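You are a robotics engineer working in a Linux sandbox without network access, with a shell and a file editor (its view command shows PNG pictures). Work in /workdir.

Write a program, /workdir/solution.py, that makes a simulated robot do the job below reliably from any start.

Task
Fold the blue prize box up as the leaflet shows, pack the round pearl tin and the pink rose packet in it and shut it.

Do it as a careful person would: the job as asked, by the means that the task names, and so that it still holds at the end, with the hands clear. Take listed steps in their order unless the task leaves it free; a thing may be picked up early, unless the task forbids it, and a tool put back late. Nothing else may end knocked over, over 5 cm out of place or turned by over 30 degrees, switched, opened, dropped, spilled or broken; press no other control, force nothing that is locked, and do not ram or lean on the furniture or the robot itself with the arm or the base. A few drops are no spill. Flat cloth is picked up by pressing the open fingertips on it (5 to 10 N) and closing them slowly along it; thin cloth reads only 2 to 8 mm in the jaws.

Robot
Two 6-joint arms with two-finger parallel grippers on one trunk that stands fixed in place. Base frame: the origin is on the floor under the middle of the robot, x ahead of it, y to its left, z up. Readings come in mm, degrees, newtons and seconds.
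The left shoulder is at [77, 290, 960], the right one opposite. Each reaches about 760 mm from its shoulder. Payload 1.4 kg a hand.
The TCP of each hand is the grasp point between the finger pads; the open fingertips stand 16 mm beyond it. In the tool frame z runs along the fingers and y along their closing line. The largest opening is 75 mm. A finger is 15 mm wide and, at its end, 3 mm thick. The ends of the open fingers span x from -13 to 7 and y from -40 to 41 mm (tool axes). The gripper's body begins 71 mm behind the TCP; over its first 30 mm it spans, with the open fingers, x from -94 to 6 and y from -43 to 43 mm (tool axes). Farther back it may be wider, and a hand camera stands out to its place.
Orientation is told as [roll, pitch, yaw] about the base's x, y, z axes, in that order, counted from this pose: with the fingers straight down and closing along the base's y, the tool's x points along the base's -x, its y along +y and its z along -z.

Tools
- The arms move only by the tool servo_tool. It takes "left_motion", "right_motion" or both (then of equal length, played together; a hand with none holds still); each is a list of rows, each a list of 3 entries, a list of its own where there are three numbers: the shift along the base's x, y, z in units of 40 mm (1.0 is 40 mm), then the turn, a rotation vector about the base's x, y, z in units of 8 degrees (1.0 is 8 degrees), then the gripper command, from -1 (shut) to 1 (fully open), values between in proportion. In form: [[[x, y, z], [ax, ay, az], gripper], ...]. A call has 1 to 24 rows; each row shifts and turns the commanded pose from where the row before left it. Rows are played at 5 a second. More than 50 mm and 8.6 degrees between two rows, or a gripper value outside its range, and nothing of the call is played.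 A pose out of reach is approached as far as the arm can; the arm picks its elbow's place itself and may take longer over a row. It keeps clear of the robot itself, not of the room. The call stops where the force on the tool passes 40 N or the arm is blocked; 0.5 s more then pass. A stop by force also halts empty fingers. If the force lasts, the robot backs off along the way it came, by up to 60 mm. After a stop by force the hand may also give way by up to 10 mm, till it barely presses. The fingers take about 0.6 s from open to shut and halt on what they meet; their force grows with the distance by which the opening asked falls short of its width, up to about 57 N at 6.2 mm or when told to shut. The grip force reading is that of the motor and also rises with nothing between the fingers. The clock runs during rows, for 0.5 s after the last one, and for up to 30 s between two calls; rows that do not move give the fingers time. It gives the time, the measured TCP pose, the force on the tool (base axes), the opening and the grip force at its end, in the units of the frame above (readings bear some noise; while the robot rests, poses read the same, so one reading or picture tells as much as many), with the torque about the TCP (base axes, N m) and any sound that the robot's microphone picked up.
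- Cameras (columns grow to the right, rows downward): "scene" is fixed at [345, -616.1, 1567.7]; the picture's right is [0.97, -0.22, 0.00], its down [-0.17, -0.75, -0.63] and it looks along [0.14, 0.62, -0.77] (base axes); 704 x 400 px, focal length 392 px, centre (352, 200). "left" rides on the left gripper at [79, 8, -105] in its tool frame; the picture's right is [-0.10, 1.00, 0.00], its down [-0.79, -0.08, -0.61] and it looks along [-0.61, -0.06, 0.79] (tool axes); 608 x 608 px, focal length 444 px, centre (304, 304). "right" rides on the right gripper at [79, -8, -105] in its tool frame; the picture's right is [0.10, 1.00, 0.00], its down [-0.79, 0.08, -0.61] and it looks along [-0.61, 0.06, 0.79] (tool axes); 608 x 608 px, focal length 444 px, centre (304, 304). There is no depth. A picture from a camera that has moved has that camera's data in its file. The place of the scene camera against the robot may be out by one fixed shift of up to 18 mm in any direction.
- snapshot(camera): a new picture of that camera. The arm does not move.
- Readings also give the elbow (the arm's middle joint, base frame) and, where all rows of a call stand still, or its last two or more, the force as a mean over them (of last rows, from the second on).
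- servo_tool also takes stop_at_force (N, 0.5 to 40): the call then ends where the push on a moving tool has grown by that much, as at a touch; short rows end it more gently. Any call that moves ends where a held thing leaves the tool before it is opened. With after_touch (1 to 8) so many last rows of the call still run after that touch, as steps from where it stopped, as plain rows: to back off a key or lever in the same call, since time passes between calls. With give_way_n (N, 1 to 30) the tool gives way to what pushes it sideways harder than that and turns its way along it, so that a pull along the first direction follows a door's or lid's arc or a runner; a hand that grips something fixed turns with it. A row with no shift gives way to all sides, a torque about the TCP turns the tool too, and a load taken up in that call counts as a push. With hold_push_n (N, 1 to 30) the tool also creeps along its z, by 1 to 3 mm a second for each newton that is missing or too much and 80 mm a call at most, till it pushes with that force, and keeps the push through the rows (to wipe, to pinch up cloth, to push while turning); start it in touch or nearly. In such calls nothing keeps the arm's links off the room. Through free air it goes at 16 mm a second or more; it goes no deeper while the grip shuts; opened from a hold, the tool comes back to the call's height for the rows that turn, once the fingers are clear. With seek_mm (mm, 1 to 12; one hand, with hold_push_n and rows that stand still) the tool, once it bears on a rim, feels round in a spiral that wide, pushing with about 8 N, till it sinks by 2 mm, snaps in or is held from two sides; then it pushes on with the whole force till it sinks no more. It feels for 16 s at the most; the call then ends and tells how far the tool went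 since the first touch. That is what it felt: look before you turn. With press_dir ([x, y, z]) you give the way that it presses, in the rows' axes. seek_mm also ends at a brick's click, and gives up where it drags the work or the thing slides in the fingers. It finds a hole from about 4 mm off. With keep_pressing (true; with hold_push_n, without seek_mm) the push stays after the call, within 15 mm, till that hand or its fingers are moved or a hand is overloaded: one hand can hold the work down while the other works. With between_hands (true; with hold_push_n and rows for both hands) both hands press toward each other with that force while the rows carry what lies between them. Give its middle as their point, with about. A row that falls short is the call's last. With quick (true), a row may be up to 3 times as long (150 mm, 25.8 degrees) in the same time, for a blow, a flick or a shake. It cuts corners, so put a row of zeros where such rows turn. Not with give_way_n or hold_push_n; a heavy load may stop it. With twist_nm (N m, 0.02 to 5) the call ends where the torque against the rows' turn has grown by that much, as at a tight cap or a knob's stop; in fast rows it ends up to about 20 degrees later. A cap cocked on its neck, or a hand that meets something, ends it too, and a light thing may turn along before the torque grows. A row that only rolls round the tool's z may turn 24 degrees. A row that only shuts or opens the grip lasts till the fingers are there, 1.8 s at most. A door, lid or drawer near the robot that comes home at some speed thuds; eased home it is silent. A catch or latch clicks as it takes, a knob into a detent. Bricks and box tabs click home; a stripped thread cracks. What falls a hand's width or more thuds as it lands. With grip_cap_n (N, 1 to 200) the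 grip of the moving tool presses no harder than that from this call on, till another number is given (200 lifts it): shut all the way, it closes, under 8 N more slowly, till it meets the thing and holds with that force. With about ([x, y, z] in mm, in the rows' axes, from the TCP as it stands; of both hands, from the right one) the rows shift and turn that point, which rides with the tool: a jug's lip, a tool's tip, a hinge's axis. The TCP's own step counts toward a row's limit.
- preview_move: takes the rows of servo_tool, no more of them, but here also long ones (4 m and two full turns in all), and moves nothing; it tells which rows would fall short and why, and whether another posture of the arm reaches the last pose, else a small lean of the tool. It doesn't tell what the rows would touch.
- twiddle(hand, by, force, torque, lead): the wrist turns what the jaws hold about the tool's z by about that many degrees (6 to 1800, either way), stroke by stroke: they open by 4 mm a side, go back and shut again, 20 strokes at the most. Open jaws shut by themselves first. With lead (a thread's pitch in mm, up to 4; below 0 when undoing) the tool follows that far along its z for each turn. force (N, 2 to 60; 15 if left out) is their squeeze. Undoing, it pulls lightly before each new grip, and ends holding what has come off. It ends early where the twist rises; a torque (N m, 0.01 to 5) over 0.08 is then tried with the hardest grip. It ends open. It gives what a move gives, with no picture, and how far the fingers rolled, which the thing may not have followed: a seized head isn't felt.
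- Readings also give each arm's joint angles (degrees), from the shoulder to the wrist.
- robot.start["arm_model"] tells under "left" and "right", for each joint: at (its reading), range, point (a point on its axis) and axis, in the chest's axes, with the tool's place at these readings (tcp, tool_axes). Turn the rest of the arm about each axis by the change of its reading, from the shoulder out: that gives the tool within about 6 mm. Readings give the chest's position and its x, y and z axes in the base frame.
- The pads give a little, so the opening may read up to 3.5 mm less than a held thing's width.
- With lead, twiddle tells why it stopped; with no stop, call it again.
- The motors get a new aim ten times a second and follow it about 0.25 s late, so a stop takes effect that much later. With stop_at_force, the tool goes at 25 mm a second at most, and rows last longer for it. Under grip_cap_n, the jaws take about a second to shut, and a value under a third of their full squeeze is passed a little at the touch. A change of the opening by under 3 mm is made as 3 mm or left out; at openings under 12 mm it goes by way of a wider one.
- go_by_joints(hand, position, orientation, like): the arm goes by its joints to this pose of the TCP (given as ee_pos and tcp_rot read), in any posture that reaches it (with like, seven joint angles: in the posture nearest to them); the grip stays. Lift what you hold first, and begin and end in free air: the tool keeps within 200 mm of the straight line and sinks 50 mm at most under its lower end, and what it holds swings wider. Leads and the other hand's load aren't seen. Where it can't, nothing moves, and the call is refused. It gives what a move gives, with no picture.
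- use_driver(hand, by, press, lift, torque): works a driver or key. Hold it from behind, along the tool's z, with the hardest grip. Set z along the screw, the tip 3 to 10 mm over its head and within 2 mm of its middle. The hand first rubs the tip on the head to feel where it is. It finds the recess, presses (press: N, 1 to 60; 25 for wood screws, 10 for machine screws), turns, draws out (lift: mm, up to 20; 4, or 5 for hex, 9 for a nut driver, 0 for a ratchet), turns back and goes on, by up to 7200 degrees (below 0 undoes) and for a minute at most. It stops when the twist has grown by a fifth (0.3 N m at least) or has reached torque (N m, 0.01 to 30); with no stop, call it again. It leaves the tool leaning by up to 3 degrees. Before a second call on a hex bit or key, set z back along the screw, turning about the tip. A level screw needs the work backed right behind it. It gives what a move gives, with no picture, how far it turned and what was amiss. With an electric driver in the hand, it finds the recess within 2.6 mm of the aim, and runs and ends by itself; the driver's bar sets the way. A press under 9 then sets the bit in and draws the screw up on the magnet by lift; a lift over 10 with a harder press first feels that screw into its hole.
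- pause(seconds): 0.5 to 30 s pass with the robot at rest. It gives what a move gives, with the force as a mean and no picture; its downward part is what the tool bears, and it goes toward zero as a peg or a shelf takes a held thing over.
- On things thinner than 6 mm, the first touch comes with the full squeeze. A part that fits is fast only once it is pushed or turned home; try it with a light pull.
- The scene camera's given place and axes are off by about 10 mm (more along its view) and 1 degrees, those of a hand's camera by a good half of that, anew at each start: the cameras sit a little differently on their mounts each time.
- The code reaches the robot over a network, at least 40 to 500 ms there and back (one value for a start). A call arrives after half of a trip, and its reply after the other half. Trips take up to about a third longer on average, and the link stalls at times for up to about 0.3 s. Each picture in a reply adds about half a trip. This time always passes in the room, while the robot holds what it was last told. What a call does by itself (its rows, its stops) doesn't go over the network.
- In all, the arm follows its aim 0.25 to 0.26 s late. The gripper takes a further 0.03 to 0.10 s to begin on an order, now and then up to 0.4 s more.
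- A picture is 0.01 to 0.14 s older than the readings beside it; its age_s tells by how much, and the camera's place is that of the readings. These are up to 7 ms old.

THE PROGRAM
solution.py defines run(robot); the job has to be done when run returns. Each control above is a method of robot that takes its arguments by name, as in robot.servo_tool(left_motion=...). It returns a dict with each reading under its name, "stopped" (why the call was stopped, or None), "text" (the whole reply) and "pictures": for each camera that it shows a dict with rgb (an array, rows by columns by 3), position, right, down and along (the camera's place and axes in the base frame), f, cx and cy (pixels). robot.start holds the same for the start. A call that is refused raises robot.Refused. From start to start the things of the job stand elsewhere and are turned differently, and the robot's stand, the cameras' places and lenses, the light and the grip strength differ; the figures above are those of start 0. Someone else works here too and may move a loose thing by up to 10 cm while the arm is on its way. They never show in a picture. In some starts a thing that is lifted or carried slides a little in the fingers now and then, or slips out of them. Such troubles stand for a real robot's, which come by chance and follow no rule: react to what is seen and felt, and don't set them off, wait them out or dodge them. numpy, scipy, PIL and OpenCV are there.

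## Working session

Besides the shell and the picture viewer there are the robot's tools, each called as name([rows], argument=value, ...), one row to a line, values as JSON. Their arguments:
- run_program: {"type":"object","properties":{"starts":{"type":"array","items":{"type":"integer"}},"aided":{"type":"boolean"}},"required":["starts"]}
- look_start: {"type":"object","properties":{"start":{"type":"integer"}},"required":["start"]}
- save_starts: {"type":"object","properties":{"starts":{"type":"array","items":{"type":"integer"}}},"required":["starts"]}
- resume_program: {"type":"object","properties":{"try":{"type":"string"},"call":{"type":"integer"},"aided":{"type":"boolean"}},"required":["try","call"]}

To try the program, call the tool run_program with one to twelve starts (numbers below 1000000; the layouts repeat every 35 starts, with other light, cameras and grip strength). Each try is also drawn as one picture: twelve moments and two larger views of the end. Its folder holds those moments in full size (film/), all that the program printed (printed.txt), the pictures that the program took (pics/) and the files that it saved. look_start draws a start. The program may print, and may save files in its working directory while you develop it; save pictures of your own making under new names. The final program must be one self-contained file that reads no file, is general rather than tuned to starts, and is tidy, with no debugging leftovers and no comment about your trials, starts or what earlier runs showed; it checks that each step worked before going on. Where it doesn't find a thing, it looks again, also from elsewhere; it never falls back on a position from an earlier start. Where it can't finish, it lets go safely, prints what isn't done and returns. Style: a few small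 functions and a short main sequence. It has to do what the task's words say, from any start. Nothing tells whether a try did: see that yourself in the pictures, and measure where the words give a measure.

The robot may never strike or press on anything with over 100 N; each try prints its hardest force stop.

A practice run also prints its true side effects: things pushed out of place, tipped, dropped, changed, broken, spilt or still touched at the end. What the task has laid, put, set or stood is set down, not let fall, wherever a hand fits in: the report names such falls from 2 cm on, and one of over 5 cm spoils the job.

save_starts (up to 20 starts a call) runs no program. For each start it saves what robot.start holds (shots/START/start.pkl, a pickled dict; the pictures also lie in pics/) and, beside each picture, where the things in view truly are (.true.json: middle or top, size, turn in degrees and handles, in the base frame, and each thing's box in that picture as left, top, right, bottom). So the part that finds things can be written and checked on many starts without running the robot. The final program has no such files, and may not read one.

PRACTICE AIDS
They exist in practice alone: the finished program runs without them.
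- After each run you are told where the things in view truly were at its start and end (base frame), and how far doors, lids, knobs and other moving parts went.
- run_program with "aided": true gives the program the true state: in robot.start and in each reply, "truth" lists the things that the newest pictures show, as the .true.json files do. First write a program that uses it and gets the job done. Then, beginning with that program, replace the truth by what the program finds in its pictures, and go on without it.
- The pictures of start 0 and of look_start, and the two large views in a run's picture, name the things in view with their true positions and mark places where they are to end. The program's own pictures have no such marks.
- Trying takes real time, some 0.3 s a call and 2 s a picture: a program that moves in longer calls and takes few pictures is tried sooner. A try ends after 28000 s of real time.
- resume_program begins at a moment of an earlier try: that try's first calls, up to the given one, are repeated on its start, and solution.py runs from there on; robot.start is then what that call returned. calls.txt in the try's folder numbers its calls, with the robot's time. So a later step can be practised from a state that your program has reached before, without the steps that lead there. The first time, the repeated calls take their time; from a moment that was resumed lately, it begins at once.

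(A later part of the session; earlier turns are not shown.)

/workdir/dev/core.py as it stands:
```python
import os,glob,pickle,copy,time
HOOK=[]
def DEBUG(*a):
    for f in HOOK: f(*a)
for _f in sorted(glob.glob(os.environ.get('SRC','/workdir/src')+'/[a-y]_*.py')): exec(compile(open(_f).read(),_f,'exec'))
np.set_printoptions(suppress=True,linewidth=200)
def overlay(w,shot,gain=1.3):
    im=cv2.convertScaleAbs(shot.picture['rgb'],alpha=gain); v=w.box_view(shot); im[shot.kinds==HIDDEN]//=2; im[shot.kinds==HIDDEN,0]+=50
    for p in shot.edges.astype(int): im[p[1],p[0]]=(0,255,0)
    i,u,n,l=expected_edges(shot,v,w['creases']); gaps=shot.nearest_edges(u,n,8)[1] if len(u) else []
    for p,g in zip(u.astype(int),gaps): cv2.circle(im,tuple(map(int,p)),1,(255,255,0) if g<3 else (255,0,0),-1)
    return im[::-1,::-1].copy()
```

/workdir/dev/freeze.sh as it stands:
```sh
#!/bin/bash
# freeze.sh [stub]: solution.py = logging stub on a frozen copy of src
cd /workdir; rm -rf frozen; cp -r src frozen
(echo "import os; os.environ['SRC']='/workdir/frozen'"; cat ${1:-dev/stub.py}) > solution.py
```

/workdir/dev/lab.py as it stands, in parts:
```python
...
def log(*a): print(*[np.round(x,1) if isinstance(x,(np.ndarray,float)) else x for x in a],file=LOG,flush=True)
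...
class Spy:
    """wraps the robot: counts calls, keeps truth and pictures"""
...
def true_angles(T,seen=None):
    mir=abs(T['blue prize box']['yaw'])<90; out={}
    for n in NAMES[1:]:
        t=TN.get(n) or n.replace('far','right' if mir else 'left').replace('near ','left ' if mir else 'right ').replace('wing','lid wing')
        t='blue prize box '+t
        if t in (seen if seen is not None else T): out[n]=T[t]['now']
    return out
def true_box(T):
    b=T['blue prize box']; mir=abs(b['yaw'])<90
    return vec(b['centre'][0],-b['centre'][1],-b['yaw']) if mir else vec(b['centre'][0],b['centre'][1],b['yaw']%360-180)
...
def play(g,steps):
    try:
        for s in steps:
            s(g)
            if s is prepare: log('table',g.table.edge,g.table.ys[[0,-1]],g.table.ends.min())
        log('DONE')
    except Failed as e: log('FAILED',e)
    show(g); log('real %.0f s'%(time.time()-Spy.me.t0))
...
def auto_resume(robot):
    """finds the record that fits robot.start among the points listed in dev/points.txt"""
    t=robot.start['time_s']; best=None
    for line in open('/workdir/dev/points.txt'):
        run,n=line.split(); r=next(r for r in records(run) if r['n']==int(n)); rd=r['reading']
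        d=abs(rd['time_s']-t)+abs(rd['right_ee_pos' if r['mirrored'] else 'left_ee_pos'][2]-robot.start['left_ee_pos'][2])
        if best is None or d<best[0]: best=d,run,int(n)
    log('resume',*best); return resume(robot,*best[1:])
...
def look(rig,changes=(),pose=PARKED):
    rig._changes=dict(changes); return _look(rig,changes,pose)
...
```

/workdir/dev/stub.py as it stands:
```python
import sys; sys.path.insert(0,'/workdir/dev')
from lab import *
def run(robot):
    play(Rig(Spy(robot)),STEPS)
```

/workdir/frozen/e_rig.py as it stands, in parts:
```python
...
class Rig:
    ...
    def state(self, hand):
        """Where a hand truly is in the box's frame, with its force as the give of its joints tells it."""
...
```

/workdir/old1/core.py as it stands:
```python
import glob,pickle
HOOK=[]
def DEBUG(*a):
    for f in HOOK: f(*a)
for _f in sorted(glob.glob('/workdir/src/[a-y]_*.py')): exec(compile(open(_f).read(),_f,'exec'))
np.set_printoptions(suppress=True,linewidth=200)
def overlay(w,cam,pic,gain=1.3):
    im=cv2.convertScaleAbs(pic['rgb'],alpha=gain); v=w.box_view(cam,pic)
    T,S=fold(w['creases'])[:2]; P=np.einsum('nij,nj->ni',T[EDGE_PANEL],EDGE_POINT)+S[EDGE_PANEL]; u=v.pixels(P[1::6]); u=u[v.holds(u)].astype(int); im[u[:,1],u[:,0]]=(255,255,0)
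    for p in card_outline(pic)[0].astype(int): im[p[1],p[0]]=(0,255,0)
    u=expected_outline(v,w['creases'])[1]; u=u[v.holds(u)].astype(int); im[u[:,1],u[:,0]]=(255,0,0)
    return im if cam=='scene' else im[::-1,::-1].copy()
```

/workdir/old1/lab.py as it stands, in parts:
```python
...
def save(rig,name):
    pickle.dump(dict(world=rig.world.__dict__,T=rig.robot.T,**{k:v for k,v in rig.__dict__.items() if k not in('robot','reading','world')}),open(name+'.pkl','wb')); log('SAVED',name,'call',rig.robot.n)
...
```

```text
truly, at the end (base frame, mm): blue prize box middle [394.0, 80.0, 751.0], turned -178.0 degrees; blue prize box wall top middle [391.0, 158.0, 800.0], turned to 81.0 degrees (shut 90.0, open 0.0); blue prize box front wall middle [390.0, 162.0, 776.0], turned to 89.5 degrees (shut 90.0, open 0.0); blue prize box inner wall middle [391.0, 154.0, 777.0], turned to 98.1 degrees (shut 90.0, open 0.0); blue prize box lid middle [394.0, 73.0, 796.0], turned to 94.9 degrees (shut 90.0, open 0.0); blue prize box right side middle [302.0, 76.0, 776.0], turned to 89.7 degrees (shut 90.0, open 0.0); blue prize box right lid wing middle [309.0, 72.0, 778.0], turned to 96.1 degrees (shut 90.0, open 0.0); blue prize box left side middle [485.0, 83.0, 776.0], turned to 89.7 degrees (shut 90.0, open 0.0); blue prize box back wall middle [397.0, -3.0, 776.0], turned to 87.6 degrees (shut 90.0, open 0.0); cotton craft rag middle [578.0, -622.0, 951.0], its own corners [[692.0, -512.0, 951.0], [474.0, -506.0, 951.0], [468.0, -726.0, 951.0], [686.0, -732.0, 951.0]], 100% lying open; box leaflet middle [701.0, -48.0, 883.0], turned -88.0 degrees
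truly, parts that move: blue prize box lid turns from 90 (shut) to 0 (open) degrees: 0 at the start, -0.9 to 94.9 on the way, 94.9 at the end; blue prize box back wall turns from 90 (shut) to 0 (open) degrees: -0 at the start, -2.4 to 90.5 on the way, 87.6 at the end; blue prize box right lid wing turns from 90 (shut) to 0 (open) degrees: 0 at the start, 0 to 163.3 on the way, 96.1 at the end; blue prize box right back ear turns from 90 (shut) to 0 (open) degrees: 0 at the start, -3.2 to 152.9 on the way, 89.4 at the end; blue prize box right side turns from 90 (shut) to 0 (open) degrees: 0 at the start, 0 to 136.1 on the way, 89.7 at the end; blue prize box right front ear turns from 90 (shut) to 0 (open) degrees: -0 at the start, -3.2 to 154.6 on the way, 89.6 at the end; blue prize box lid flap turns from 90 (shut) to 0 (open) degrees: 0 at the start, 0 to 116.5 on the way, 84.8 at the end; blue prize box left lid wing turns from 90 (shut) to 0 (open) degrees: 0 at the start, 0 to 172 on the way, 101.1 at the end

start 32: the program ran to its end; ended at 1037 s after 474 calls; force stops 0; side effects: none; picture: runs/094_start32/film.png
truly, at the start (base frame, mm): blue prize box middle [496.0, -16.0, 751.0], turned 170.0 degrees; round pearl tin middle [407.0, 246.0, 760.0], turned 20.0 degrees; blue prize box inside top [496.0, -18.0, 753.0], turned 170.0 degrees; pink rose packet middle [597.0, -380.0, 760.0], turned 169.0 degrees; blue prize box right lid wing middle [356.0, -205.0, 751.0], turned to 0.0 degrees (shut 90.0, open 0.0); blue prize box right front ear middle [400.0, 109.0, 751.0], turned to -0.0 degrees (shut 90.0, open 0.0); blue prize box right back ear middle [364.0, -100.0, 751.0], turned to 0.0 degrees (shut 90.0, open 0.0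); blue prize box right side middle [382.0, 3.0, 751.0], turned to 0.0 degrees (shut 90.0, open 0.0); blue prize box lid middle [461.0, -220.0, 751.0], turned to 0.0 degrees (shut 90.0, open 0.0); blue prize box back wall middle [478.0, -121.0, 751.0], turned to -0.0 degrees (shut 90.0, open 0.0); blue prize box lid flap middle [445.0, -314.0, 751.0], turned to 0.0 degrees (shut 90.0, open 0.0); blue prize box front wall middle [514.0, 88.0, 751.0], turned to -0.0 degrees (shut 90.0, open 0.0); blue prize box wall top middle [518.0, 115.0, 751.0], turned to -0.0 degrees (shut 90.0, open 0.0); blue prize box inner wall middle [523.0, 142.0, 751.0], turned to 0.0 degrees (shut 90.0, open 0.0); blue prize box left lid wing middle [564.0, -240.0, 751.0], turned to 0.0 degrees (shut 90.0, open 0.0); blue prize box left back ear middle [592.0, -139.0, 751.0], turned to 0.0 degrees (shut 90.0, open 0.0)
truly, at the end (base frame, mm): blue prize box middle [443.0, 80.0, 751.0], turned 180.0 degrees; blue prize box wall top middle [444.0, 158.0, 800.0], turned to 80.7 degrees (shut 90.0, open 0.0); blue prize box front wall middle [444.0, 162.0, 776.0], turned to 89.5 degrees (shut 90.0, open 0.0); blue prize box inner wall middle [444.0, 155.0, 777.0], turned to 98.4 degrees (shut 90.0, open 0.0); blue prize box right side middle [352.0, 80.0, 776.0], turned to 89.6 degrees (shut 90.0, open 0.0); blue prize box right lid wing middle [358.0, 76.0, 778.0], turned to 95.2 degrees (shut 90.0, open 0.0); blue prize box lid middle [443.0, 73.0, 796.0], turned to 94.8 degrees (shut 90.0, open 0.0); blue prize box left side middle [535.0, 80.0, 776.0], turned to 89.6 degrees (shut 90.0, open 0.0); blue prize box right back ear middle [378.0, 2.0, 776.0], turned to 89.4 degrees (shut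 90.0, open 0.0); blue prize box back wall middle [443.0, -3.0, 776.0], turned to 87.6 degrees (shut 90.0, open 0.0)
truly, parts that move: blue prize box right lid wing turns from 90 (shut) to 0 (open) degrees: 0 at the start, -1.7 to 162.4 on the way, 95.2 at the end; blue prize box right front ear turns from 90 (shut) to 0 (open) degrees: -0 at the start, -14.7 to 159.4 on the way, 89.6 at the end; blue prize box right back ear turns from 90 (shut) to 0 (open) degrees: 0 at the start, -14.7 to 157.5 on the way, 89.4 at the end; blue prize box right side turns from 90 (shut) to 0 (open) degrees: 0 at the start, -2.3 to 141.6 on the way, 89.6 at the end; blue prize box lid turns from 90 (shut) to 0 (open) degrees: 0 at the start, -1 to 94.8 on the way, 94.8 at the end; blue prize box back wall turns from 90 (shut) to 0 (open) degrees: -0 at the start, -1.4 to 90.5 on the way, 87.6 at the end; blue prize box lid flap turns from 90 (shut) to 0 (open) degrees: 0 at the start, 0 to 130.1 on the way, 84.9 at the end; blue prize box front wall turns from 90 (shut) to 0 (open) degrees: -0 at the start, -0 to 91 on the way, 89.5 at the end

start 33: the program ran to its end; ended at 903 s after 431 calls; force stops 0; side effects: none; picture: runs/094_start33/film.png
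truly, at the start (base frame, mm): blue prize box middle [353.0, 15.0, 751.0], turned -180.0 degrees; round pearl tin middle [407.0, 306.0, 760.0], turned 57.0 degrees; blue prize box inside top [354.0, 13.0, 753.0], turned -180.0 degrees; pink rose packet middle [373.0, -380.0, 760.0], turned 72.0 degrees; blue prize box lid middle [355.0, -191.0, 751.0], turned to 0.0 degrees (shut 90.0, open 0.0); blue prize box lid flap middle [356.0, -287.0, 751.0], turned to 0.0 degrees (shut 90.0, open 0.0); blue prize box right lid wing middle [250.0, -195.0, 751.0], turned to 0.0 degrees (shut 90.0, open 0.0); blue prize box back wall middle [354.0, -91.0, 751.0], turned to -0.0 degrees (shut 90.0, open 0.0); blue prize box left lid wing middle [461.0, -194.0, 751.0], turned to 0.0 degrees (shut 90.0, open 0.0); blue prize box right front ear middle [237.0, 121.0, 751.0], turned to -0.0 degrees (shut 90.0, open 0.0); blue prize box right back ear middle [239.0, -91.0, 751.0], turned to 0.0 degrees (shut 90.0, open 0.0); blue prize box left back ear middle [470.0, -89.0, 751.0], turned to 0.0 degrees (shut 90.0, open 0.0); blue prize box right side middle [238.0, 14.0, 751.0], turned to 0.0 degrees (shut 90.0, open 0.0); blue prize box front wall middle [353.0, 121.0, 751.0], turned to -0.0 degrees (shut 90.0, open 0.0); blue prize box wall top middle [352.0, 148.0, 751.0], turned to -0.0 degrees (shut 90.0, open 0.0); blue prize box inner wall middle [352.0, 175.0, 751.0], turned to 0.0 degrees (shut 90.0, open 0.0)
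truly, at the end (base frame, mm): blue prize box middle [358.0, 92.0, 751.0], turned -179.0 degrees; blue prize box wall top middle [357.0, 171.0, 800.0], turned to 79.8 degrees (shut 90.0, open 0.0); blue prize box front wall middle [357.0, 174.0, 776.0], turned to 89.5 degrees (shut 90.0, open 0.0); blue prize box inner wall middle [357.0, 167.0, 777.0], turned to 99.2 degrees (shut 90.0, open 0.0); blue prize box lid middle [359.0, 85.0, 797.0], turned to 94.3 degrees (shut 90.0, open 0.0); blue prize box right lid wing middle [273.0, 86.0, 779.0], turned to 95.4 degrees (shut 90.0, open 0.0); blue prize box left lid wing middle [444.0, 89.0, 779.0], turned to 94.3 degrees (shut 90.0, open 0.0); blue prize box right side middle [267.0, 91.0, 776.0], turned to 89.6 degrees (shut 90.0, open 0.0); blue prize box left side middle [450.0, 94.0, 776.0], turned to 89.5 degrees (shut 90.0, open 0.0); box leaflet middle [605.0, 98.0, 883.0], turned -82.0 degrees; blue prize box back wall middle [360.0, 9.0, 776.0], turned to 87.5 degrees (shut 90.0, open 0.0); cotton craft rag middle [528.0, -672.0, 951.0], its own corners [[642.0, -562.0, 951.0], [424.0, -556.0, 951.0], [418.0, -776.0, 951.0], [635.0, -782.0, 951.0]], 100% lying open
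truly, parts that move: blue prize box lid turns from 90 (shut) to 0 (open) degrees: 0 at the start, -1 to 94.3 on the way, 94.3 at the end; blue prize box lid flap turns from 90 (shut) to 0 (open) degrees: 0 at the start, 0 to 122.6 on the way, 85.4 at the end; blue prize box right lid wing turns from 90 (shut) to 0 (open) degrees: 0 at the start, 0 to 162.3 on the way, 95.4 at the end; blue prize box back wall turns from 90 (shut) to 0 (open) degrees: -0 at the start, -1.3 to 90.5 on the way, 87.5 at the end; blue prize box left lid wing turns from 90 (shut) to 0 (open) degrees: 0 at the start, 0 to 161 on the way, 94.3 at the end; blue prize box right front ear turns from 90 (shut) to 0 (open) degrees: -0 at the start, -4.6 to 150 on the way, 89.6 at the end; blue prize box right back ear turns from 90 (shut) to 0 (open) degrees: 0 at the start, -4.5 to 152.9 on the way, 89.4 at the end; blue prize box left back ear turns from 90 (shut) to 0 (open) degrees: 0 at the start, -5.6 to 149.2 on the way, 89.6 at the end

start 34: the program ran to its end; ended at 814 s after 447 calls; force stops 0; side effects: none; picture: runs/094_start34/film.png
truly, at the start (base frame, mm): blue prize box middle [448.0, -17.0, 751.0], turned 155.0 degrees; round pearl tin middle [636.0, 218.0, 760.0], turned -21.0 degrees; blue prize box inside top [447.0, -19.0, 753.0], turned 155.0 degrees; pink rose packet middle [471.0, -374.0, 760.0], turned -153.0 degrees; blue prize box right lid wing middle [264.0, -163.0, 751.0], turned to 0.0 degrees (shut 90.0, open 0.0); blue prize box right back ear middle [299.0, -64.0, 751.0], turned to 0.0 degrees (shut 90.0, open 0.0); blue prize box lid middle [361.0, -205.0, 751.0], turned to 0.0 degrees (shut 90.0, open 0.0); blue prize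 box back wall middle [403.0, -113.0, 751.0], turned to -0.0 degrees (shut 90.0, open 0.0); blue prize box lid flap middle [320.0, -292.0, 751.0], turned to 0.0 degrees (shut 90.0, open 0.0); blue prize box right side middle [343.0, 31.0, 751.0], turned to 0.0 degrees (shut 90.0, open 0.0); blue prize box left lid wing middle [455.0, -252.0, 751.0], turned to 0.0 degrees (shut 90.0, open 0.0); blue prize box left back ear middle [508.0, -162.0, 751.0], turned to 0.0 degrees (shut 90.0, open 0.0); blue prize box left side middle [552.0, -66.0, 751.0], turned to 0.0 degrees (shut 90.0, open 0.0); blue prize box right front ear middle [388.0, 129.0, 751.0], turned to -0.0 degrees (shut 90.0, open 0.0); blue prize box front wall middle [492.0, 78.0, 751.0], turned to -0.0 degrees (shut 90.0, open 0.0); blue prize box wall top middle [504.0, 103.0, 751.0], turned to -0.0 degrees (shut 90.0, open 0.0)
truly, at the end (base frame, mm): blue prize box middle [398.0, -13.0, 751.0], turned 177.0 degrees; round pearl tin middle [636.0, 218.0, 760.0], turned -21.0 degrees; blue prize box inside top [398.0, -15.0, 753.0], turned 177.0 degrees; pink rose packet middle [471.0, -374.0, 760.0], turned -153.0 degrees; blue prize box lid flap middle [382.0, -315.0, 752.0], turned to 0.4 degrees (shut 90.0, open 0.0); blue prize box lid middle [387.0, -219.0, 751.0], turned to 0.0 degrees (shut 90.0, open 0.0); blue prize box right lid wing middle [281.0, -216.0, 752.0], turned to 0.9 degrees (shut 90.0, open 0.0); blue prize box left lid wing middle [492.0, -228.0, 752.0], turned to 1.0 degrees (shut 90.0, open 0.0); blue prize box inner wall middle [403.0, 85.0, 817.0], turned to 10.3 degrees (shut 90.0, open 0.0); blue prize box right back ear middle [324.0, -89.0, 780.0], turned to 87.3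 degrees (shut 90.0, open 0.0); blue prize box back wall middle [392.0, -119.0, 751.0], turned to -0.0 degrees (shut 90.0, open 0.0); blue prize box wall top middle [404.0, 97.0, 793.0], turned to 54.7 degrees (shut 90.0, open 0.0); blue prize box left back ear middle [463.0, -98.0, 780.0], turned to 84.2 degrees (shut 90.0, open 0.0); blue prize box right front ear middle [335.0, 71.0, 780.0], turned to 85.6 degrees (shut 90.0, open 0.0); blue prize box front wall middle [403.0, 83.0, 771.0], turned to 52.3 degrees (shut 90.0, open 0.0); blue prize box left front ear middle [469.0, 63.0, 781.0], turned to 86.9 degrees (shut 90.0, open 0.0)
truly, parts that move: blue prize box right lid wing turns from 90 (shut) to 0 (open) degrees: 0 at the start, 0 to 5.3 on the way, 0.9 at the end; blue prize box right back ear turns from 90 (shut) to 0 (open) degrees: 0 at the start, -2.6 to 154.1 on the way, 87.3 at the end; blue prize box lid turns from 90 (shut) to 0 (open) degrees: 0 at the start, -0.4 to 5.7 on the way, 0 at the end; blue prize box back wall turns from 90 (shut) to 0 (open) degrees: -0 at the start, -1.3 to 13.7 on the way, -0 at the end; blue prize box lid flap turns from 90 (shut) to 0 (open) degrees: 0 at the start, 0 to 0.6 on the way, 0.4 at the end; blue prize box right side turns from 90 (shut) to 0 (open) degrees: 0 at the start, -0.1 to 135.7 on the way, 79.7 at the end; blue prize box left lid wing turns from 90 (shut) to 0 (open) degrees: 0 at the start, 0 to 3 on the way, 1 at the end; blue prize box left back ear turns from 90 (shut) to 0 (open) degrees: 0 at the start, -1.4 to 147.6 on the way, 84.2 at the end

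start 16: the program ran to its end; ended at 729 s after 402 calls; force stops 0; side effects: none; picture: runs/094_start16/film.png
truly, at the start (base frame, mm): blue prize box middle [475.0, -70.0, 751.0], turned 165.0 degrees; round pearl tin middle [627.0, 237.0, 760.0], turned 117.0 degrees; blue prize box inside top [475.0, -72.0, 753.0], turned 165.0 degrees; pink rose packet middle [514.0, -497.0, 760.0], turned 119.0 degrees; blue prize box right back ear middle [336.0, -142.0, 751.0], turned to 0.0 degrees (shut 90.0, open 0.0); blue prize box right lid wing middle [319.0, -245.0, 751.0], turned to 0.0 degrees (shut 90.0, open 0.0); blue prize box lid middle [422.0, -270.0, 751.0], turned to 0.0 degrees (shut 90.0, open 0.0); blue prize box back wall middle [448.0, -173.0, 751.0], turned to -0.0 degrees (shut 90.0, open 0.0); blue prize box right side middle [363.0, -40.0, 751.0], turned to 0.0 degrees (shut 90.0, open 0.0); blue prize box lid flap middle [397.0, -362.0, 751.0], turned to 0.0 degrees (shut 90.0, open 0.0); blue prize box left lid wing middle [523.0, -300.0, 751.0], turned to 0.0 degrees (shut 90.0, open 0.0); blue prize box right front ear middle [391.0, 63.0, 751.0], turned to -0.0 degrees (shut 90.0, open 0.0); blue prize box left back ear middle [559.0, -202.0, 751.0], turned to 0.0 degrees (shut 90.0, open 0.0); blue prize box front wall middle [502.0, 32.0, 751.0], turned to -0.0 degrees (shut 90.0, open 0.0); blue prize box left side middle [587.0, -100.0, 751.0], turned to 0.0 degrees (shut 90.0, open 0.0); blue prize box wall top middle [510.0, 58.0, 751.0], turned to -0.0 degrees (shut 90.0, open 0.0)
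truly, at the end (base frame, mm): blue prize box middle [391.0, -20.0, 752.0], turned 179.0 degrees; round pearl tin middle [627.0, 237.0, 760.0], turned 117.0 degrees; blue prize box inside top [391.0, -21.0, 753.0], turned 179.0 degrees; pink rose packet middle [514.0, -497.0, 760.0], turned 119.0 degrees; blue prize box lid flap middle [386.0, -322.0, 752.0], turned to 0.2 degrees (shut 90.0, open 0.0); blue prize box lid middle [388.0, -226.0, 751.0], turned to 0.0 degrees (shut 90.0, open 0.0); blue prize box right lid wing middle [282.0, -227.0, 752.0], turned to 0.4 degrees (shut 90.0, open 0.0); blue prize box left lid wing middle [493.0, -230.0, 752.0], turned to 1.1 degrees (shut 90.0, open 0.0); blue prize box right back ear middle [321.0, -98.0, 780.0], turned to 88.5 degrees (shut 90.0, open 0.0); blue prize box back wall middle [389.0, -125.0, 751.0], turned to -0.0 degrees (shut 90.0, open 0.0); blue prize box inner wall middle [392.0, 81.0, 818.0], turned to 3.1 degrees (shut 90.0, open 0.0); blue prize box wall top middle [392.0, 91.0, 793.0], turned to 56.2 degrees (shut 90.0, open 0.0); blue prize box left back ear middle [459.0, -102.0, 780.0], turned to 84.1 degrees (shut 90.0, open 0.0); blue prize box front wall middle [392.0, 77.0, 771.0], turned to 51.8 degrees (shut 90.0, open 0.0); blue prize box right front ear middle [325.0, 60.0, 780.0], turned to 88.2 degrees (shut 90.0, open 0.0); blue prize box left front ear middle [459.0, 60.0, 780.0], turned to 86.2 degrees (shut 90.0, open 0.0)
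truly, parts that move: blue prize box right back ear turns from 90 (shut) to 0 (open) degrees: 0 at the start, -3.7 to 157 on the way, 88.5 at the end; blue prize box right lid wing turns from 90 (shut) to 0 (open) degrees: 0 at the start, 0 to 0.5 on the way, 0.4 at the end; blue prize box lid turns from 90 (shut) to 0 (open) degrees: 0 at the start, -0.3 to 2.2 on the way, 0 at the end; blue prize box back wall turns from 90 (shut) to 0 (open) degrees: -0 at the start, -1.2 to 3.3 on the way, -0 at the end; blue prize box right side turns from 90 (shut) to 0 (open) degrees: 0 at the start, -1.5 to 136.3 on the way, 79.8 at the end; blue prize box lid flap turns from 90 (shut) to 0 (open) degrees: 0 at the start, 0 to 0.2 on the way, 0.2 at the end; blue prize box left lid wing turns from 90 (shut) to 0 (open) degrees: 0 at the start, 0 to 3 on the way, 1.1 at the end; blue prize box right front ear turns from 90 (shut) to 0 (open) degrees: -0 at the start, -3.7 to 153.7 on the way, 88.2 at the end

start 21: the program ran to its end; ended at 526 s after 273 calls; force stops 0; side effects: none; picture: runs/094_start21/film.png
truly, at the start (base frame, mm): blue prize box middle [385.0, 18.0, 751.0], turned 178.0 degrees; round pearl tin middle [346.0, 346.0, 760.0], turned 72.0 degrees; blue prize box inside top [384.0, 16.0, 753.0], turned 178.0 degrees; pink rose packet middle [316.0, -407.0, 760.0], turned 105.0 degrees; blue prize box right front ear middle [273.0, 130.0, 751.0], turned to -0.0 degrees (shut 90.0, open 0.0); blue prize box wall top middle [390.0, 151.0, 751.0], turned to -0.0 degrees (shut 90.0, open 0.0); blue prize box inner wall middle [391.0, 178.0, 751.0], turned to 0.0 degrees (shut 90.0, open 0.0); blue prize box front wall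 middle [389.0, 123.0, 751.0], turned to -0.0 degrees (shut 90.0, open 0.0); blue prize box right side middle [269.0, 22.0, 751.0], turned to 0.0 degrees (shut 90.0, open 0.0); blue prize box lid flap middle [372.0, -284.0, 751.0], turned to 0.0 degrees (shut 90.0, open 0.0); blue prize box left front ear middle [504.0, 120.0, 751.0], turned to -0.0 degrees (shut 90.0, open 0.0); blue prize box right back ear middle [265.0, -83.0, 751.0], turned to 0.0 degrees (shut 90.0, open 0.0); blue prize box left side middle [500.0, 13.0, 751.0], turned to 0.0 degrees (shut 90.0, open 0.0); blue prize box right lid wing middle [271.0, -187.0, 751.0], turned to 0.0 degrees (shut 90.0, open 0.0); blue prize box back wall middle [380.0, -88.0, 751.0], turned to -0.0 degrees (shut 90.0, open 0.0); blue prize box lid middle [376.0, -188.0, 751.0], turned to 0.0 degrees (shut 90.0, open 0.0)
truly, at the end (base frame, mm): blue prize box middle [397.0, 74.0, 752.0], turned 179.0 degrees; round pearl tin middle [346.0, 346.0, 760.0], turned 72.0 degrees; blue prize box inside top [397.0, 72.0, 753.0], turned 179.0 degrees; pink rose packet middle [316.0, -407.0, 760.0], turned 105.0 degrees; blue prize box wall top middle [399.0, 153.0, 800.0], turned to 80.0 degrees (shut 90.0, open 0.0); blue prize box lid flap middle [391.0, -228.0, 752.0], turned to 0.1 degrees (shut 90.0, open 0.0); blue prize box front wall middle [399.0, 156.0, 776.0], turned to 89.5 degrees (shut 90.0, open 0.0); blue prize box inner wall middle [399.0, 149.0, 777.0], turned to 99.0 degrees (shut 90.0, open 0.0); blue prize box left front ear middle [462.0, 151.0, 776.0], turned to 89.6 degrees (shut 90.0, open 0.0); blue prize box lid middle [393.0, -132.0, 751.0], turned to 0.0 degrees (shut 90.0, open 0.0);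 blue prize box right lid wing middle [288.0, -133.0, 755.0], turned to 9.8 degrees (shut 90.0, open 0.0); blue prize box right side middle [305.0, 76.0, 776.0], turned to 88.8 degrees (shut 90.0, open 0.0); blue prize box left lid wing middle [498.0, -137.0, 755.0], turned to 10.7 degrees (shut 90.0, open 0.0); blue prize box left side middle [489.0, 72.0, 776.0], turned to 88.8 degrees (shut 90.0, open 0.0); blue prize box back wall middle [395.0, -32.0, 752.0], turned to -0.0 degrees (shut 90.0, open 0.0); blue prize box right back ear middle [331.0, -4.0, 776.0], turned to 88.1 degrees (shut 90.0, open 0.0)
truly, parts that move: blue prize box right front ear turns from 90 (shut) to 0 (open) degrees: -0 at the start, -5.9 to 149.7 on the way, 89.6 at the end; blue prize box wall top turns from 90 (shut) to 0 (open) degrees: -0 at the start, -0 to 96.4 on the way, 80 at the end; blue prize box inner wall turns from 90 (shut) to 0 (open) degrees: 0 at the start, -0.2 to 105.4 on the way, 99 at the end; blue prize box front wall turns from 90 (shut) to 0 (open) degrees: -0 at the start, -0 to 90.8 on the way, 89.5 at the end; blue prize box right side turns from 90 (shut) to 0 (open) degrees: 0 at the start, 0 to 137.4 on the way, 88.8 at the end; blue prize box lid flap turns from 90 (shut) to 0 (open) degrees: 0 at the start, 0 to 0.1 on the way, 0.1 at the end; blue prize box left front ear turns from 90 (shut) to 0 (open) degrees: -0 at the start, -5.2 to 150 on the way, 89.6 at the end; blue prize box right back ear turns from 90 (shut) to 0 (open) degrees: 0 at the start, -5.9 to 154.3 on the way, 88.1 at the end
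```

```bash
cd /workdir/dev; bash B 094 | sed 's/ [0-9]*  front=.*//' | cut -c1-230
```

```text
## 094_start16: survey 0.99,mv,mv,E282,FS,FS,RESYNC right [-5.8 -2.4 -0.6],NS,FFE,FBE,NFE,RESYNC left [ 2.6 -2.3  6.2],NBE,roll,blue 0.00 hidden 0.00,roll,mv,blue 0.00 hidden 0.00,roll,mv,blue 0.00 hidden 0.00,roll,mv,blue 0.00 hi
## 094_start21: survey 0.99,mv,E230,FS,FS,NS,FFE,FBE,NFE,NBE,roll,blue 0.00 hidden 0.08,press,CLICK,mv,FW,FW,FW,NW,FW,FW,FW,FW,FW,FW,FW,FW,FAILED FW did not come off,
## 094_start25: survey 1.00,mv,mv,E282,FS,FS,NS,FFE,FBE,NFE,NBE,roll,CLICK,blue 0.00 hidden 0.00,mv,FW,FW,NW,back,flap,back,pack-tin,pack-packet,lid,DONE,
## 094_start26: survey 0.99,mv,E254,FS,FS,NS,FFE,FBE,NFE,NBE,RESYNC right [-5.4 -1.2 -2.5],roll,CLICK,blue 0.00 hidden 0.00,mv,FW,NW,FW,NW,back,flap,back,pack-tin,pack-packet,lid,DONE,
## 094_start27: survey 0.97,aside-packet,mv,mv,E174,FS,FS,NS,FS,NS,FFE,FBE,mv,NFE,NBE,roll,blue 0.00 hidden 0.23,press,mv,CLICK,mv,FW,NW,FW,NW,back,flap,back,pack-tin,pack-packet,pack-packet,lid,DONE,
## 094_start28: survey 0.99,aside-tin,mv,mv,E334,FS,FS,NS,FFE,FBE,RESYNC left [-0.4  6.5 -0.7],mv,NFE,NBE,roll,CLICK,blue 0.00 hidden 0.00,mv,FW,FW,NW,mv,back,flap,flap,back,pack-tin,pack-tin,pack-packet,lid,RESYNC right [-2.8 -4.
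## 094_start29: survey 0.99,mv,E238,FS,FS,NS,FS,NS,NS,FFE,FBE,mv,NFE,NBE,roll,CLICK,blue 0.00 hidden 0.00,mv,FW,NW,FW,NW,RESYNC right [-3.5 -1.6  4.6],back,flap,back,pack-tin,pack-packet,pack-packet,lid,DONE,
## 094_start30: survey 0.99,aside-packet,mv,mv,E286,FS,FS,NS,FFE,FBE,NFE,NBE,roll,CLICK,blue 0.00 hidden 0.00,mv,FW,FW,NW,back,flap,back,pack-tin,pack-packet,lid,DONE,
## 094_start31: survey 0.99,aside-packet,mv,mv,E230,FS,FS,NS,FS,NS,FFE,FBE,mv,NFE,NBE,roll,blue 0.00 hidden 0.00,press,CLICK,mv,FW,NW,FW,NW,back,flap,back,pack-tin,pack-packet,lid,DONE,
## 094_start32: survey 0.99,aside-tin,mv,mv,E334,FS,FS,NS,FFE,FBE,RESYNC left [-6.   1.7 -1.5],mv,RESYNC right [-0.3  4.   5.5],NFE,NBE,roll,CLICK,blue 0.00 hidden 0.00,mv,FW,FW,NW,mv,back,flap,back,pack-tin,pack-packet,lid,lid,li
## 094_start33: survey 0.98,mv,E178,FS,FS,NS,FS,NS,FFE,FBE,mv,NFE,RESYNC left [-0.6 -2.4  5.8],NBE,roll,blue 0.00 hidden 0.08,press,CLICK,mv,FW,NW,FW,NW,back,flap,back,pack-tin,pack-packet,lid,DONE,
## 094_start34: survey 0.99,mv,mv,E238,FS,FS,NS,FS,NS,FFE,FBE,mv,FBE,NFE,NBE,roll,blue 0.00 hidden 0.00,roll,mv,blue 0.00 hidden 0.00,roll,mv,blue 1.00 hidden 0.00,roll,mv,blue 0.00 hidden 0.00,roll,mv,blue 0.00 hidden 0.00,roll,m
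```

```bash
cd /workdir/dev; cat > RL <<'EOF'
#!/bin/bash
# RL run nth [pattern]: rim-down lines of a roll
grep -v '^ *?\|^ glance' /workdir/runs/$1/log.txt | awk -v n=$2 '/^==.*rolling/{k++} k==n{print} k==n&&/blue/{exit}' | sed 's/ x([^)]*)//; s/ d([^)]*)//; s/ r([^)]*)//; s/^[0-9]* \. //; s/ o 2.[0-9]//' | grep "${3:-^1[3-9] }" | tr '\n' '|'; echo
EOF
for s in 34 16; do for n in 1 2 3; do echo -n "$s/$n "; bash RL 094_start$s $n; done; done; for s in 25 26 27 28 29 30 31 32 33 21; do echo -n "$s "; bash RL 094_start$s 1 '^1[4-6] ' | sed 's/ [FN][FB]E=[0-9]*//g; s/ l([^)]*)//g'; done
```

```text
34/1 13 m(-4,2,-3) l(1,69,78) rim=14 inner=12 FFE=93 NFE=91|14 m(-3,3,-5) l(1,56,65) rim=33 FFE=97|15 m(-2,3,2) l(-0,55,51) rim=56 FS=81 FFE=102|16 m(-2,7,-10) l(-0,51,49) front=85 rim=65 inner=3 FS=83 FFE=91 NS=85 NFE=89 y=-3 yaw=-6|16 m(-4,3,-4) l(1,54,44) front=78 rim=95 inner=9 FS=90 FFE=89 NS=90|19 m(-1,-3,-21) l(-1,49,45) front=91 rim=87 FFE=100 NFE=104 x=393|19 m(-2,-3,-21) l(-0,49,45)|19 m(-2,-3,-21) l(-0,49,45)|
34/2 13 m(-0,7,-1) l(-4,92,57) front=72|14 m(1,5,1) l(-6,83,55) front=78 rim=58 NFE=89|15 m(2,3,2) l(-6,74,53) front=86 FFE=96|16 m(2,4,-2) l(-6,68,42) rim=95 inner=8 FS=92 FFE=102 NFE=91 x=400 y=9 yaw=-4|19 m(-0,0,-16) l(-4,59,41) front=89 rim=89 inner=13 FFE=105 NFE=94|19 m(-1,2,-15) l(-3,56,40)|19 m(-2,2,-15) l(-3,56,40) inner=16 y=7|
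34/3 13 m(2,5,2) l(-6,95,54) front=70 rim=55|14 m(3,5,2) l(-6,83,54) front=80 NFE=89|15 m(3,4,2) l(-7,73,52) front=88 rim=59 FFE=99|16 m(3,5,-2) l(-6,69,42) front=85 rim=95 inner=8 FS=92 FFE=102 x=402 y=9 yaw=-4|19 m(0,3,-16) l(-4,59,40) front=89 rim=89 inner=14 FFE=106 NFE=94|19 m(-1,4,-16) l(-3,58,40)|19 m(-1,4,-16) l(-3,58,40) inner=16|
16/1 13 m(-0,-1,-2) l(-5,75,76) rim=14 inner=11 FFE=93 NFE=92|14 m(-1,2,-2) l(-4,61,63) rim=38 inner=13 FFE=98 NFE=95|15 m(-1,3,-0) l(-4,58,54) rim=54 FS=80 FFE=102 NFE=91|16 m(1,8,-9) l(-6,53,49) front=52 rim=48 inner=2 FFE=86 NS=80 NFE=89 x=375 y=-46|16 m(24,-24,34) l(-29,85,6)|
16/2 13 m(-0,7,1) l(-2,98,55) front=73|14 m(3,3,1) l(-4,89,56) front=80 rim=50|15 m(3,4,3) l(-4,76,53) front=90 rim=53 FFE=100|16 m(2,6,-3) l(-4,68,43) front=85 rim=95 inner=8 FS=92 NFE=90 x=393 y=9 yaw=-3|19 m(1,-3,-19) l(-4,67,43) front=87 rim=93 inner=10 FFE=102 NFE=92|19 m(-0,-2,-19) l(-3,66,43)|19 m(-0,-2,-19) l(-3,66,43)|
16/3 13 m(-0,5,2) l(-1,97,53) front=70 rim=56|14 m(0,4,2) l(-2,86,53) front=80|15 m(1,1,2) l(-2,78,52) front=88 FFE=98|16 m(1,6,-3) l(-2,69,43) front=90 rim=93 inner=6 FS=92 FFE=105 NS=90 NFE=95 x=396 y=13 yaw=-2|19 m(-0,-1,-17) l(-2,64,42) rim=90 inner=11|19 m(-1,1,-17) l(-1,64,42)|19 m(-1,1,-17) l(-1,64,42) inner=13|
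25 14 m(-1,1,-4) rim=36|15 m(3,1,2) rim=58 FS=82|16 m(6,1,0) front=88 rim=97 FS=92|
26 14 m(-2,1,-1) rim=40|15 m(-2,1,-1) rim=48|16 m(-2,0,2) rim=99 inner=15 FS=90 yaw=-6|
27 14 m(3,2,-1) rim=36|15 m(2,-1,-0) rim=43 FS=80|16 m(4,3,2) front=88 rim=97 FS=91 x=366 y=19 yaw=1|
28 14 m(-2,3,-3) rim=37|15 m(-3,2,-1) rim=49 inner=14|16 m(-0,2,1) rim=98 FS=91 x=423|
29 14 m(-3,3,-3) rim=39|15 m(-4,3,-4) rim=48 inner=15|16 m(-2,2,0) rim=98 inner=23 FS=91 x=394 yaw=-2|
30 14 m(-2,2,-2) rim=39|15 m(-4,2,-0) rim=58 FS=82|16 m(-1,3,-3) rim=95 FS=92 x=380 y=11|
31 14 m(2,0,-2) rim=37|15 m(-0,1,0) rim=53 FS=80|16 m(1,9,-8) front=87 rim=71 inner=7 FS=86 NS=87 y=-10|16 m(0,8,-4) front=82 rim=93 inner=13 FS=90 NS=90|
32 14 m(0,0,-0) rim=40|15 m(-1,1,1) rim=54|16 m(1,1,3) rim=98 inner=21 FS=90|
33 14 m(-4,-0,-2) rim=32 inner=13|15 m(-0,-2,2) rim=44 inner=10|16 m(2,2,1) rim=98 inner=13 FS=90 NS=90 x=355 yaw=0|
21 14 m(1,2,-0) rim=39|15 m(-0,4,-1) rim=50 inner=14|16 m(2,3,1) front=88 rim=96 inner=18 FS=91 x=353|
```

```bash
cd /workdir/dev; for s in 16 34 31; do echo 094_start$s $(grep -m1 rolling ../runs/094_start$s/log.txt | cut -d' ' -f2); done >> points.txt; cat points.txt; cat > x_r2.py <<'EOF'
import sys; sys.path.insert(0,'/workdir/dev')
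from lab import *
from PIL import Image
ST=[0]; IM=[]
def fine(rig,kind,a,paths=None):
    if kind=='left': ST[0]=int(a.split()[0])
HOOK.append(fine)
_play=Rig.play
def slow(s,rows,**o):
    if ST[0] not in (14,15): return _play(s,rows,**o)
    for k in range(len(rows['left'])):
        ok=_play(s,{h:r[k:k+1] for h,r in rows.items()},**o); A=true_angles(Spy.me.T); L=s.state('left'); R=s.state('right')
        log('  >','L(%.0f,%.0f) F(%.1f,%.1f) o%.0f'%(*L.tip[1:],*L.push[1:],L.opening),'R(%.0f,%.0f,%.0f) F(%.0f,%.0f,%.0f) o%.0f'%(*R.tip,*R.push,R.opening),*['%.0f'%A[k] for k in TRAY],'box %.0f %.0f %.0f t%.0f'%(*true_box(Spy.me.T),Spy.me.T['blue prize box']['tilt']))
        if ST[0]==15 and k in (0,3,6): IM.append(np.concatenate([s.robot.snapshot(camera=h)['pictures'][h]['rgb'][:400:,60:560] for h in HANDS]))
    return ok
Rig.play=slow
def run(robot):
    g=auto_resume(robot); look(g,g._changes); play(g,[roll_front]); Image.fromarray(np.concatenate(IM,1)).save('/workdir/pics/a.png')
EOF
cd ..; bash dev/freeze.sh dev/x_r2.py
```

```text
090_start17 163
090_start20 210
094_start16 160
094_start34 205
094_start31 213
```

resume_program(try="094_start16", call=160, aided=true)

```text
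start 16: the program ran to its end; ended at 356 s after 53 calls; force stops 0; side effects: none; picture: runs/095_start16/film.png
truly, at the start (base frame, mm): blue prize box middle [475.0, -70.0, 751.0], turned 165.0 degrees; round pearl tin middle [627.0, 237.0, 760.0], turned 117.0 degrees; blue prize box inside top [475.0, -72.0, 753.0], turned 165.0 degrees; pink rose packet middle [514.0, -497.0, 760.0], turned 119.0 degrees; blue prize box right back ear middle [336.0, -142.0, 751.0], turned to 0.0 degrees (shut 90.0, open 0.0); blue prize box right lid wing middle [319.0, -245.0, 751.0], turned to 0.0 degrees (shut 90.0, open 0.0); blue prize box lid middle [422.0, -270.0, 751.0], turned to 0.0 degrees (shut 90.0, open 0.0); blue prize box back wall middle [448.0, -173.0, 751.0], turned to -0.0 degrees (shut 90.0, open 0.0); blue prize box right side middle [363.0, -40.0, 751.0], turned to 0.0 degrees (shut 90.0, open 0.0); blue prize box lid flap middle [397.0, -362.0, 751.0], turned to 0.0 degrees (shut 90.0, open 0.0); blue prize box left lid wing middle [523.0, -300.0, 751.0], turned to 0.0 degrees (shut 90.0, open 0.0); blue prize box right front ear middle [391.0, 63.0, 751.0], turned to -0.0 degrees (shut 90.0, open 0.0); blue prize box left back ear middle [559.0, -202.0, 751.0], turned to 0.0 degrees (shut 90.0, open 0.0); blue prize box front wall middle [502.0, 32.0, 751.0], turned to -0.0 degrees (shut 90.0, open 0.0); blue prize box left side middle [587.0, -100.0, 751.0], turned to 0.0 degrees (shut 90.0, open 0.0); blue prize box wall top middle [510.0, 58.0, 751.0], turned to -0.0 degrees (shut 90.0, open 0.0)
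truly, at the end (base frame, mm): blue prize box middle [376.0, 10.0, 751.0], turned 178.0 degrees; round pearl tin middle [627.0, 237.0, 760.0], turned 117.0 degrees; blue prize box inside top [376.0, 9.0, 753.0], turned 178.0 degrees; pink rose packet middle [514.0, -497.0, 760.0], turned 119.0 degrees; blue prize box lid flap middle [366.0, -292.0, 752.0], turned to 0.2 degrees (shut 90.0, open 0.0); blue prize box lid middle [369.0, -196.0, 752.0], turned to -0.0 degrees (shut 90.0, open 0.0); blue prize box right lid wing middle [263.0, -195.0, 752.0], turned to 0.4 degrees (shut 90.0, open 0.0); blue prize box left lid wing middle [474.0, -202.0, 752.0], turned to 1.2 degrees (shut 90.0, open 0.0); blue prize box wall top middle [378.0, 89.0, 800.0], turned to 83.1 degrees (shut 90.0, open 0.0); blue prize box back wall middle [372.0, -95.0, 752.0], turned to 0.0 degrees (shut 90.0, open 0.0); blue prize box front wall middle [379.0, 92.0, 776.0], turned to 89.4 degrees (shut 90.0, open 0.0); blue prize box inner wall middle [378.0, 85.0, 777.0], turned to 96.0 degrees (shut 90.0, open 0.0); blue prize box right back ear middle [308.0, -66.0, 776.0], turned to 89.5 degrees (shut 90.0, open 0.0); blue prize box left back ear middle [438.0, -72.0, 776.0], turned to 84.9 degrees (shut 90.0, open 0.0); blue prize box left front ear middle [441.0, 87.0, 776.0], turned to 89.6 degrees (shut 90.0, open 0.0); blue prize box right side middle [284.0, 13.0, 776.0], turned to 89.0 degrees (shut 90.0, open 0.0)
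truly, parts that move: blue prize box right back ear turns from 90 (shut) to 0 (open) degrees: 0 at the start, -3.7 to 157 on the way, 89.5 at the end; blue prize box right lid wing turns from 90 (shut) to 0 (open) degrees: 0 at the start, 0 to 0.5 on the way, 0.4 at the end; blue prize box lid turns from 90 (shut) to 0 (open) degrees: 0 at the start, -0.3 to 2.2 on the way, -0 at the end; blue prize box back wall turns from 90 (shut) to 0 (open) degrees: -0 at the start, -1.1 to 3.3 on the way, 0 at the end; blue prize box right side turns from 90 (shut) to 0 (open) degrees: 0 at the start, -1.5 to 136.3 on the way, 89 at the end; blue prize box lid flap turns from 90 (shut) to 0 (open) degrees: 0 at the start, 0 to 0.2 on the way, 0.2 at the end; blue prize box left lid wing turns from 90 (shut) to 0 (open) degrees: 0 at the start, 0 to 3 on the way, 1.2 at the end; blue prize box right front ear turns from 90 (shut) to 0 (open) degrees: -0 at the start, -3.7 to 153.7 on the way, 89.6 at the end
```

```bash
cd /workdir/dev; bash G | sed -n '/^14 /,/^19 /p' | cut -c1-130
```

```text
14 m(1,4,-0) d(-8,-15,-1.4) l(-7,59,61) r(-100,-48,17) o 2.1 rim=41 FFE=100 NFE=99
  > L(60,60) F(-0.7,-5.6) o45 R(-100,-48,17) F(1,2,-14) o2 91 42 13 78 91 100 99 box 379 9 -3 t0
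  > L(59,59) F(-0.4,-6.0) o41 R(-100,-48,17) F(1,2,-14) o2 91 44 13 78 91 100 98 box 379 9 -3 t0
  > L(58,58) F(0.3,-6.2) o38 R(-101,-47,17) F(1,2,-14) o2 91 46 12 78 91 101 96 box 379 9 -3 t0
  > L(57,56) F(0.9,-6.8) o36 R(-100,-47,17) F(1,2,-14) o2 91 50 12 79 91 102 93 box 379 9 -3 t0
  > L(57,55) F(1.2,-7.2) o33 R(-100,-47,17) F(1,2,-14) o2 90 53 12 79 91 102 90 box 379 9 -3 t0
  > L(59,53) F(0.7,-8.4) o31 R(-100,-47,17) F(1,2,-14) o2 89 57 11 80 91 101 90 box 379 9 -3 t0
  > L(60,52) F(0.2,-10.2) o28 R(-100,-47,17) F(1,2,-14) o2 89 59 11 81 91 101 90 box 379 9 -3 t0
15 m(1,1,1) d(-7,-15,-1.4) l(-6,60,52) r(-100,-47,17) o 2.1 rim=59 inner=11 FS=81 FFE=101 NFE=90
  > L(59,50) F(0.1,-10.9) o28 R(-104,-57,8) F(-0,1,-8) o3 88 66 11 82 90 101 90 box 376 8 -4 t0
  > L(59,49) F(0.2,-11.4) o28 R(-105,-58,6) F(-0,0,-4) o4 87 71 11 83 87 101 89 box 376 8 -4 t0
  > L(59,47) F(0.1,-11.8) o28 R(-106,-60,4) F(-1,-0,-1) o7 86 77 11 85 87 101 89 box 376 8 -4 t0
  > L(62,43) F(-0.0,-11.7) o26 R(-107,-61,4) F(-0,-0,1) o9 84 93 11 90 90 97 89 box 376 8 -4 t0
  > L(61,42) F(-0.2,-12.8) o26 R(-106,-60,7) F(-0,0,1) o12 84 94 11 91 90 97 89 box 376 8 -4 t0
  > L(61,42) F(-0.5,-14.0) o26 R(-104,-58,10) F(-0,0,1) o15 84 94 12 91 90 96 89 box 376 8 -4 t0
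  > L(61,42) F(-1.2,-16.2) o26 R(-102,-56,15) F(-0,0,0) o18 84 94 12 91 90 96 89 box 376 8 -4 t0
  > L(60,42) F(-1.5,-17.3) o26 R(-100,-53,17) F(-0,-0,1) o21 85 94 14 91 90 95 89 box 376 8 -4 t0
16 m(3,1,-2) d(-7,-15,-1.4) l(-9,60,42) r(-100,-53,17) front=85 rim=94 inner=14 FS=91 FFE=95 x=376 yaw=-4
19 m(1,-4,-2) d(-10,-21,-2.8) l(-8,49,27) r(-104,-52,17) o 2.1 front=90 rim=97 inner=29 FFE=90 NFE=92 y=7
```

View /workdir/pics/a.png

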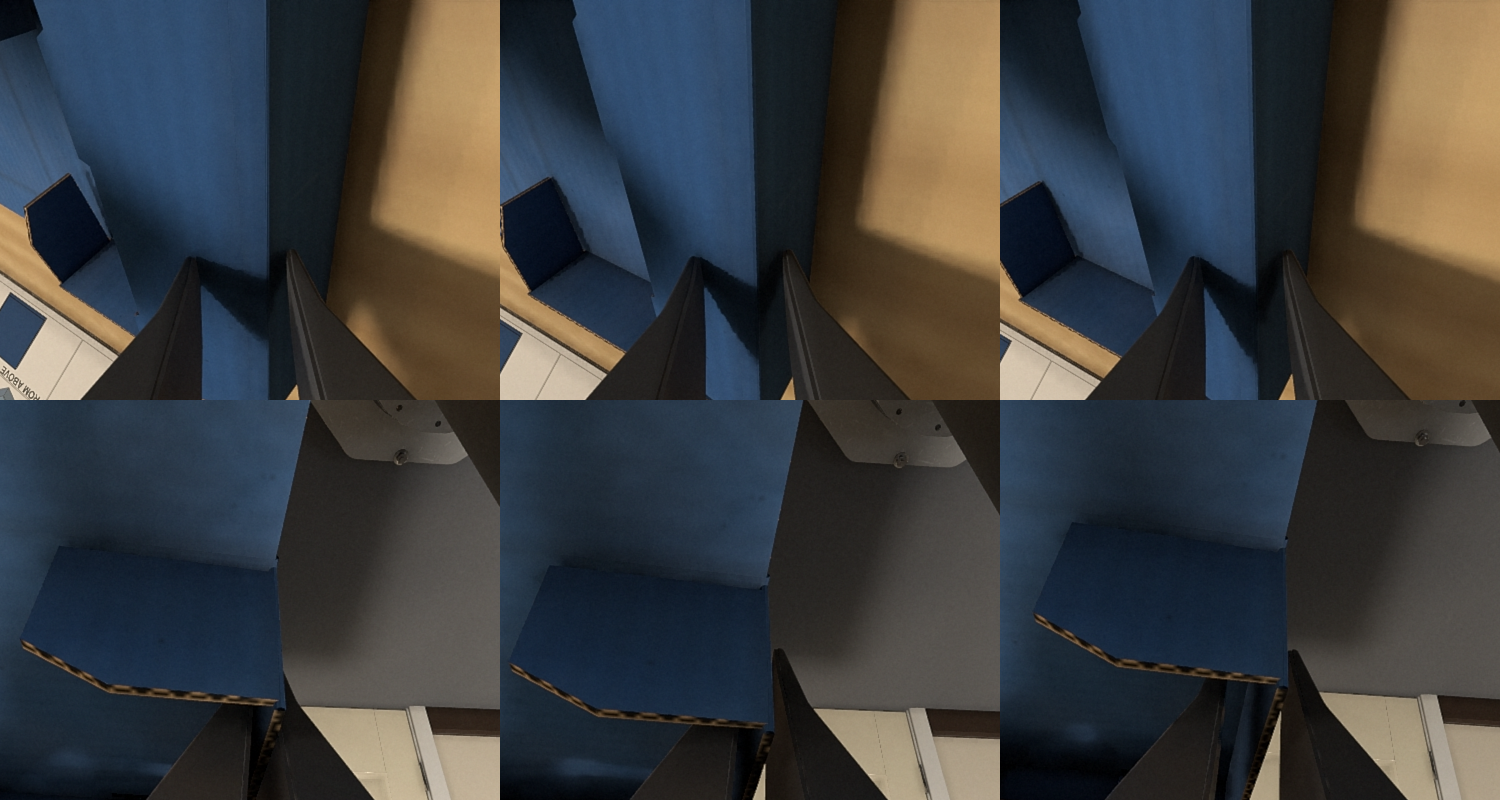

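```bash
cd /workdir/dev; for n in 1 3 4 5; do bash S 094_start21 'far wing' $n; done; grep -A300 'far wing' ../runs/094_start21/log.txt | grep ' plan ' | tail -6; bash S 094_start33 'far wing' 1
```

```text
== 201 folding the far wing t=359
 plan 2s l lean(-42,-0) yaw -0 o45 r lean(-0,-20) yaw 90 o0
12 m(2,-1,2) l(-2,79,20) o 8.7 r(104,-214,5)
look 213 0.93 (391,79,-0) e(-5,4,0.7) FW=4/3
== 225 folding the far wing t=419
 plan 3s l lean(-42,-0) yaw -0 o45 r lean(-0,-20) yaw 58 o0
12 m(3,0,3) l(-3,78,19) o 8.7 r(103,-214,5) inner=100
look 237 0.93 (392,79,-0) e(-5,5,0.5) FW=12/11
== 249 folding the far wing t=482
look 252 0.93 (393,80,-0) e(-4,6,0.5) NW=14/10
== 252 folding the far wing t=487
look 255 0.93 (393,80,-0) e(-4,6,0.5) NW=14/10
 plan 2s l lean(-42,-0) yaw -0 o45 r lean(-0,-20) yaw 90 o0
 plan 3s l lean(-42,-0) yaw -0 o45 r lean(-0,-20) yaw 90 o0
 plan 3s l lean(-42,-0) yaw -0 o45 r lean(-0,-20) yaw 58 o0
 plan 4s l lean(-5,-0) yaw -0 o45 r lean(-0,-20) yaw 90 o0
== 263 folding the far wing t=520
 plan 5s l lean(-35,-0) yaw -0 o45 r lean(-0,-20) yaw 90 o0
12 m(2,-1,1) l(-2,79,21) o 8.6 r(103,-216,4) x=365
look 275 0.93 (356,81,-0) e(-9,-3,-0.3) FW=11/11
```

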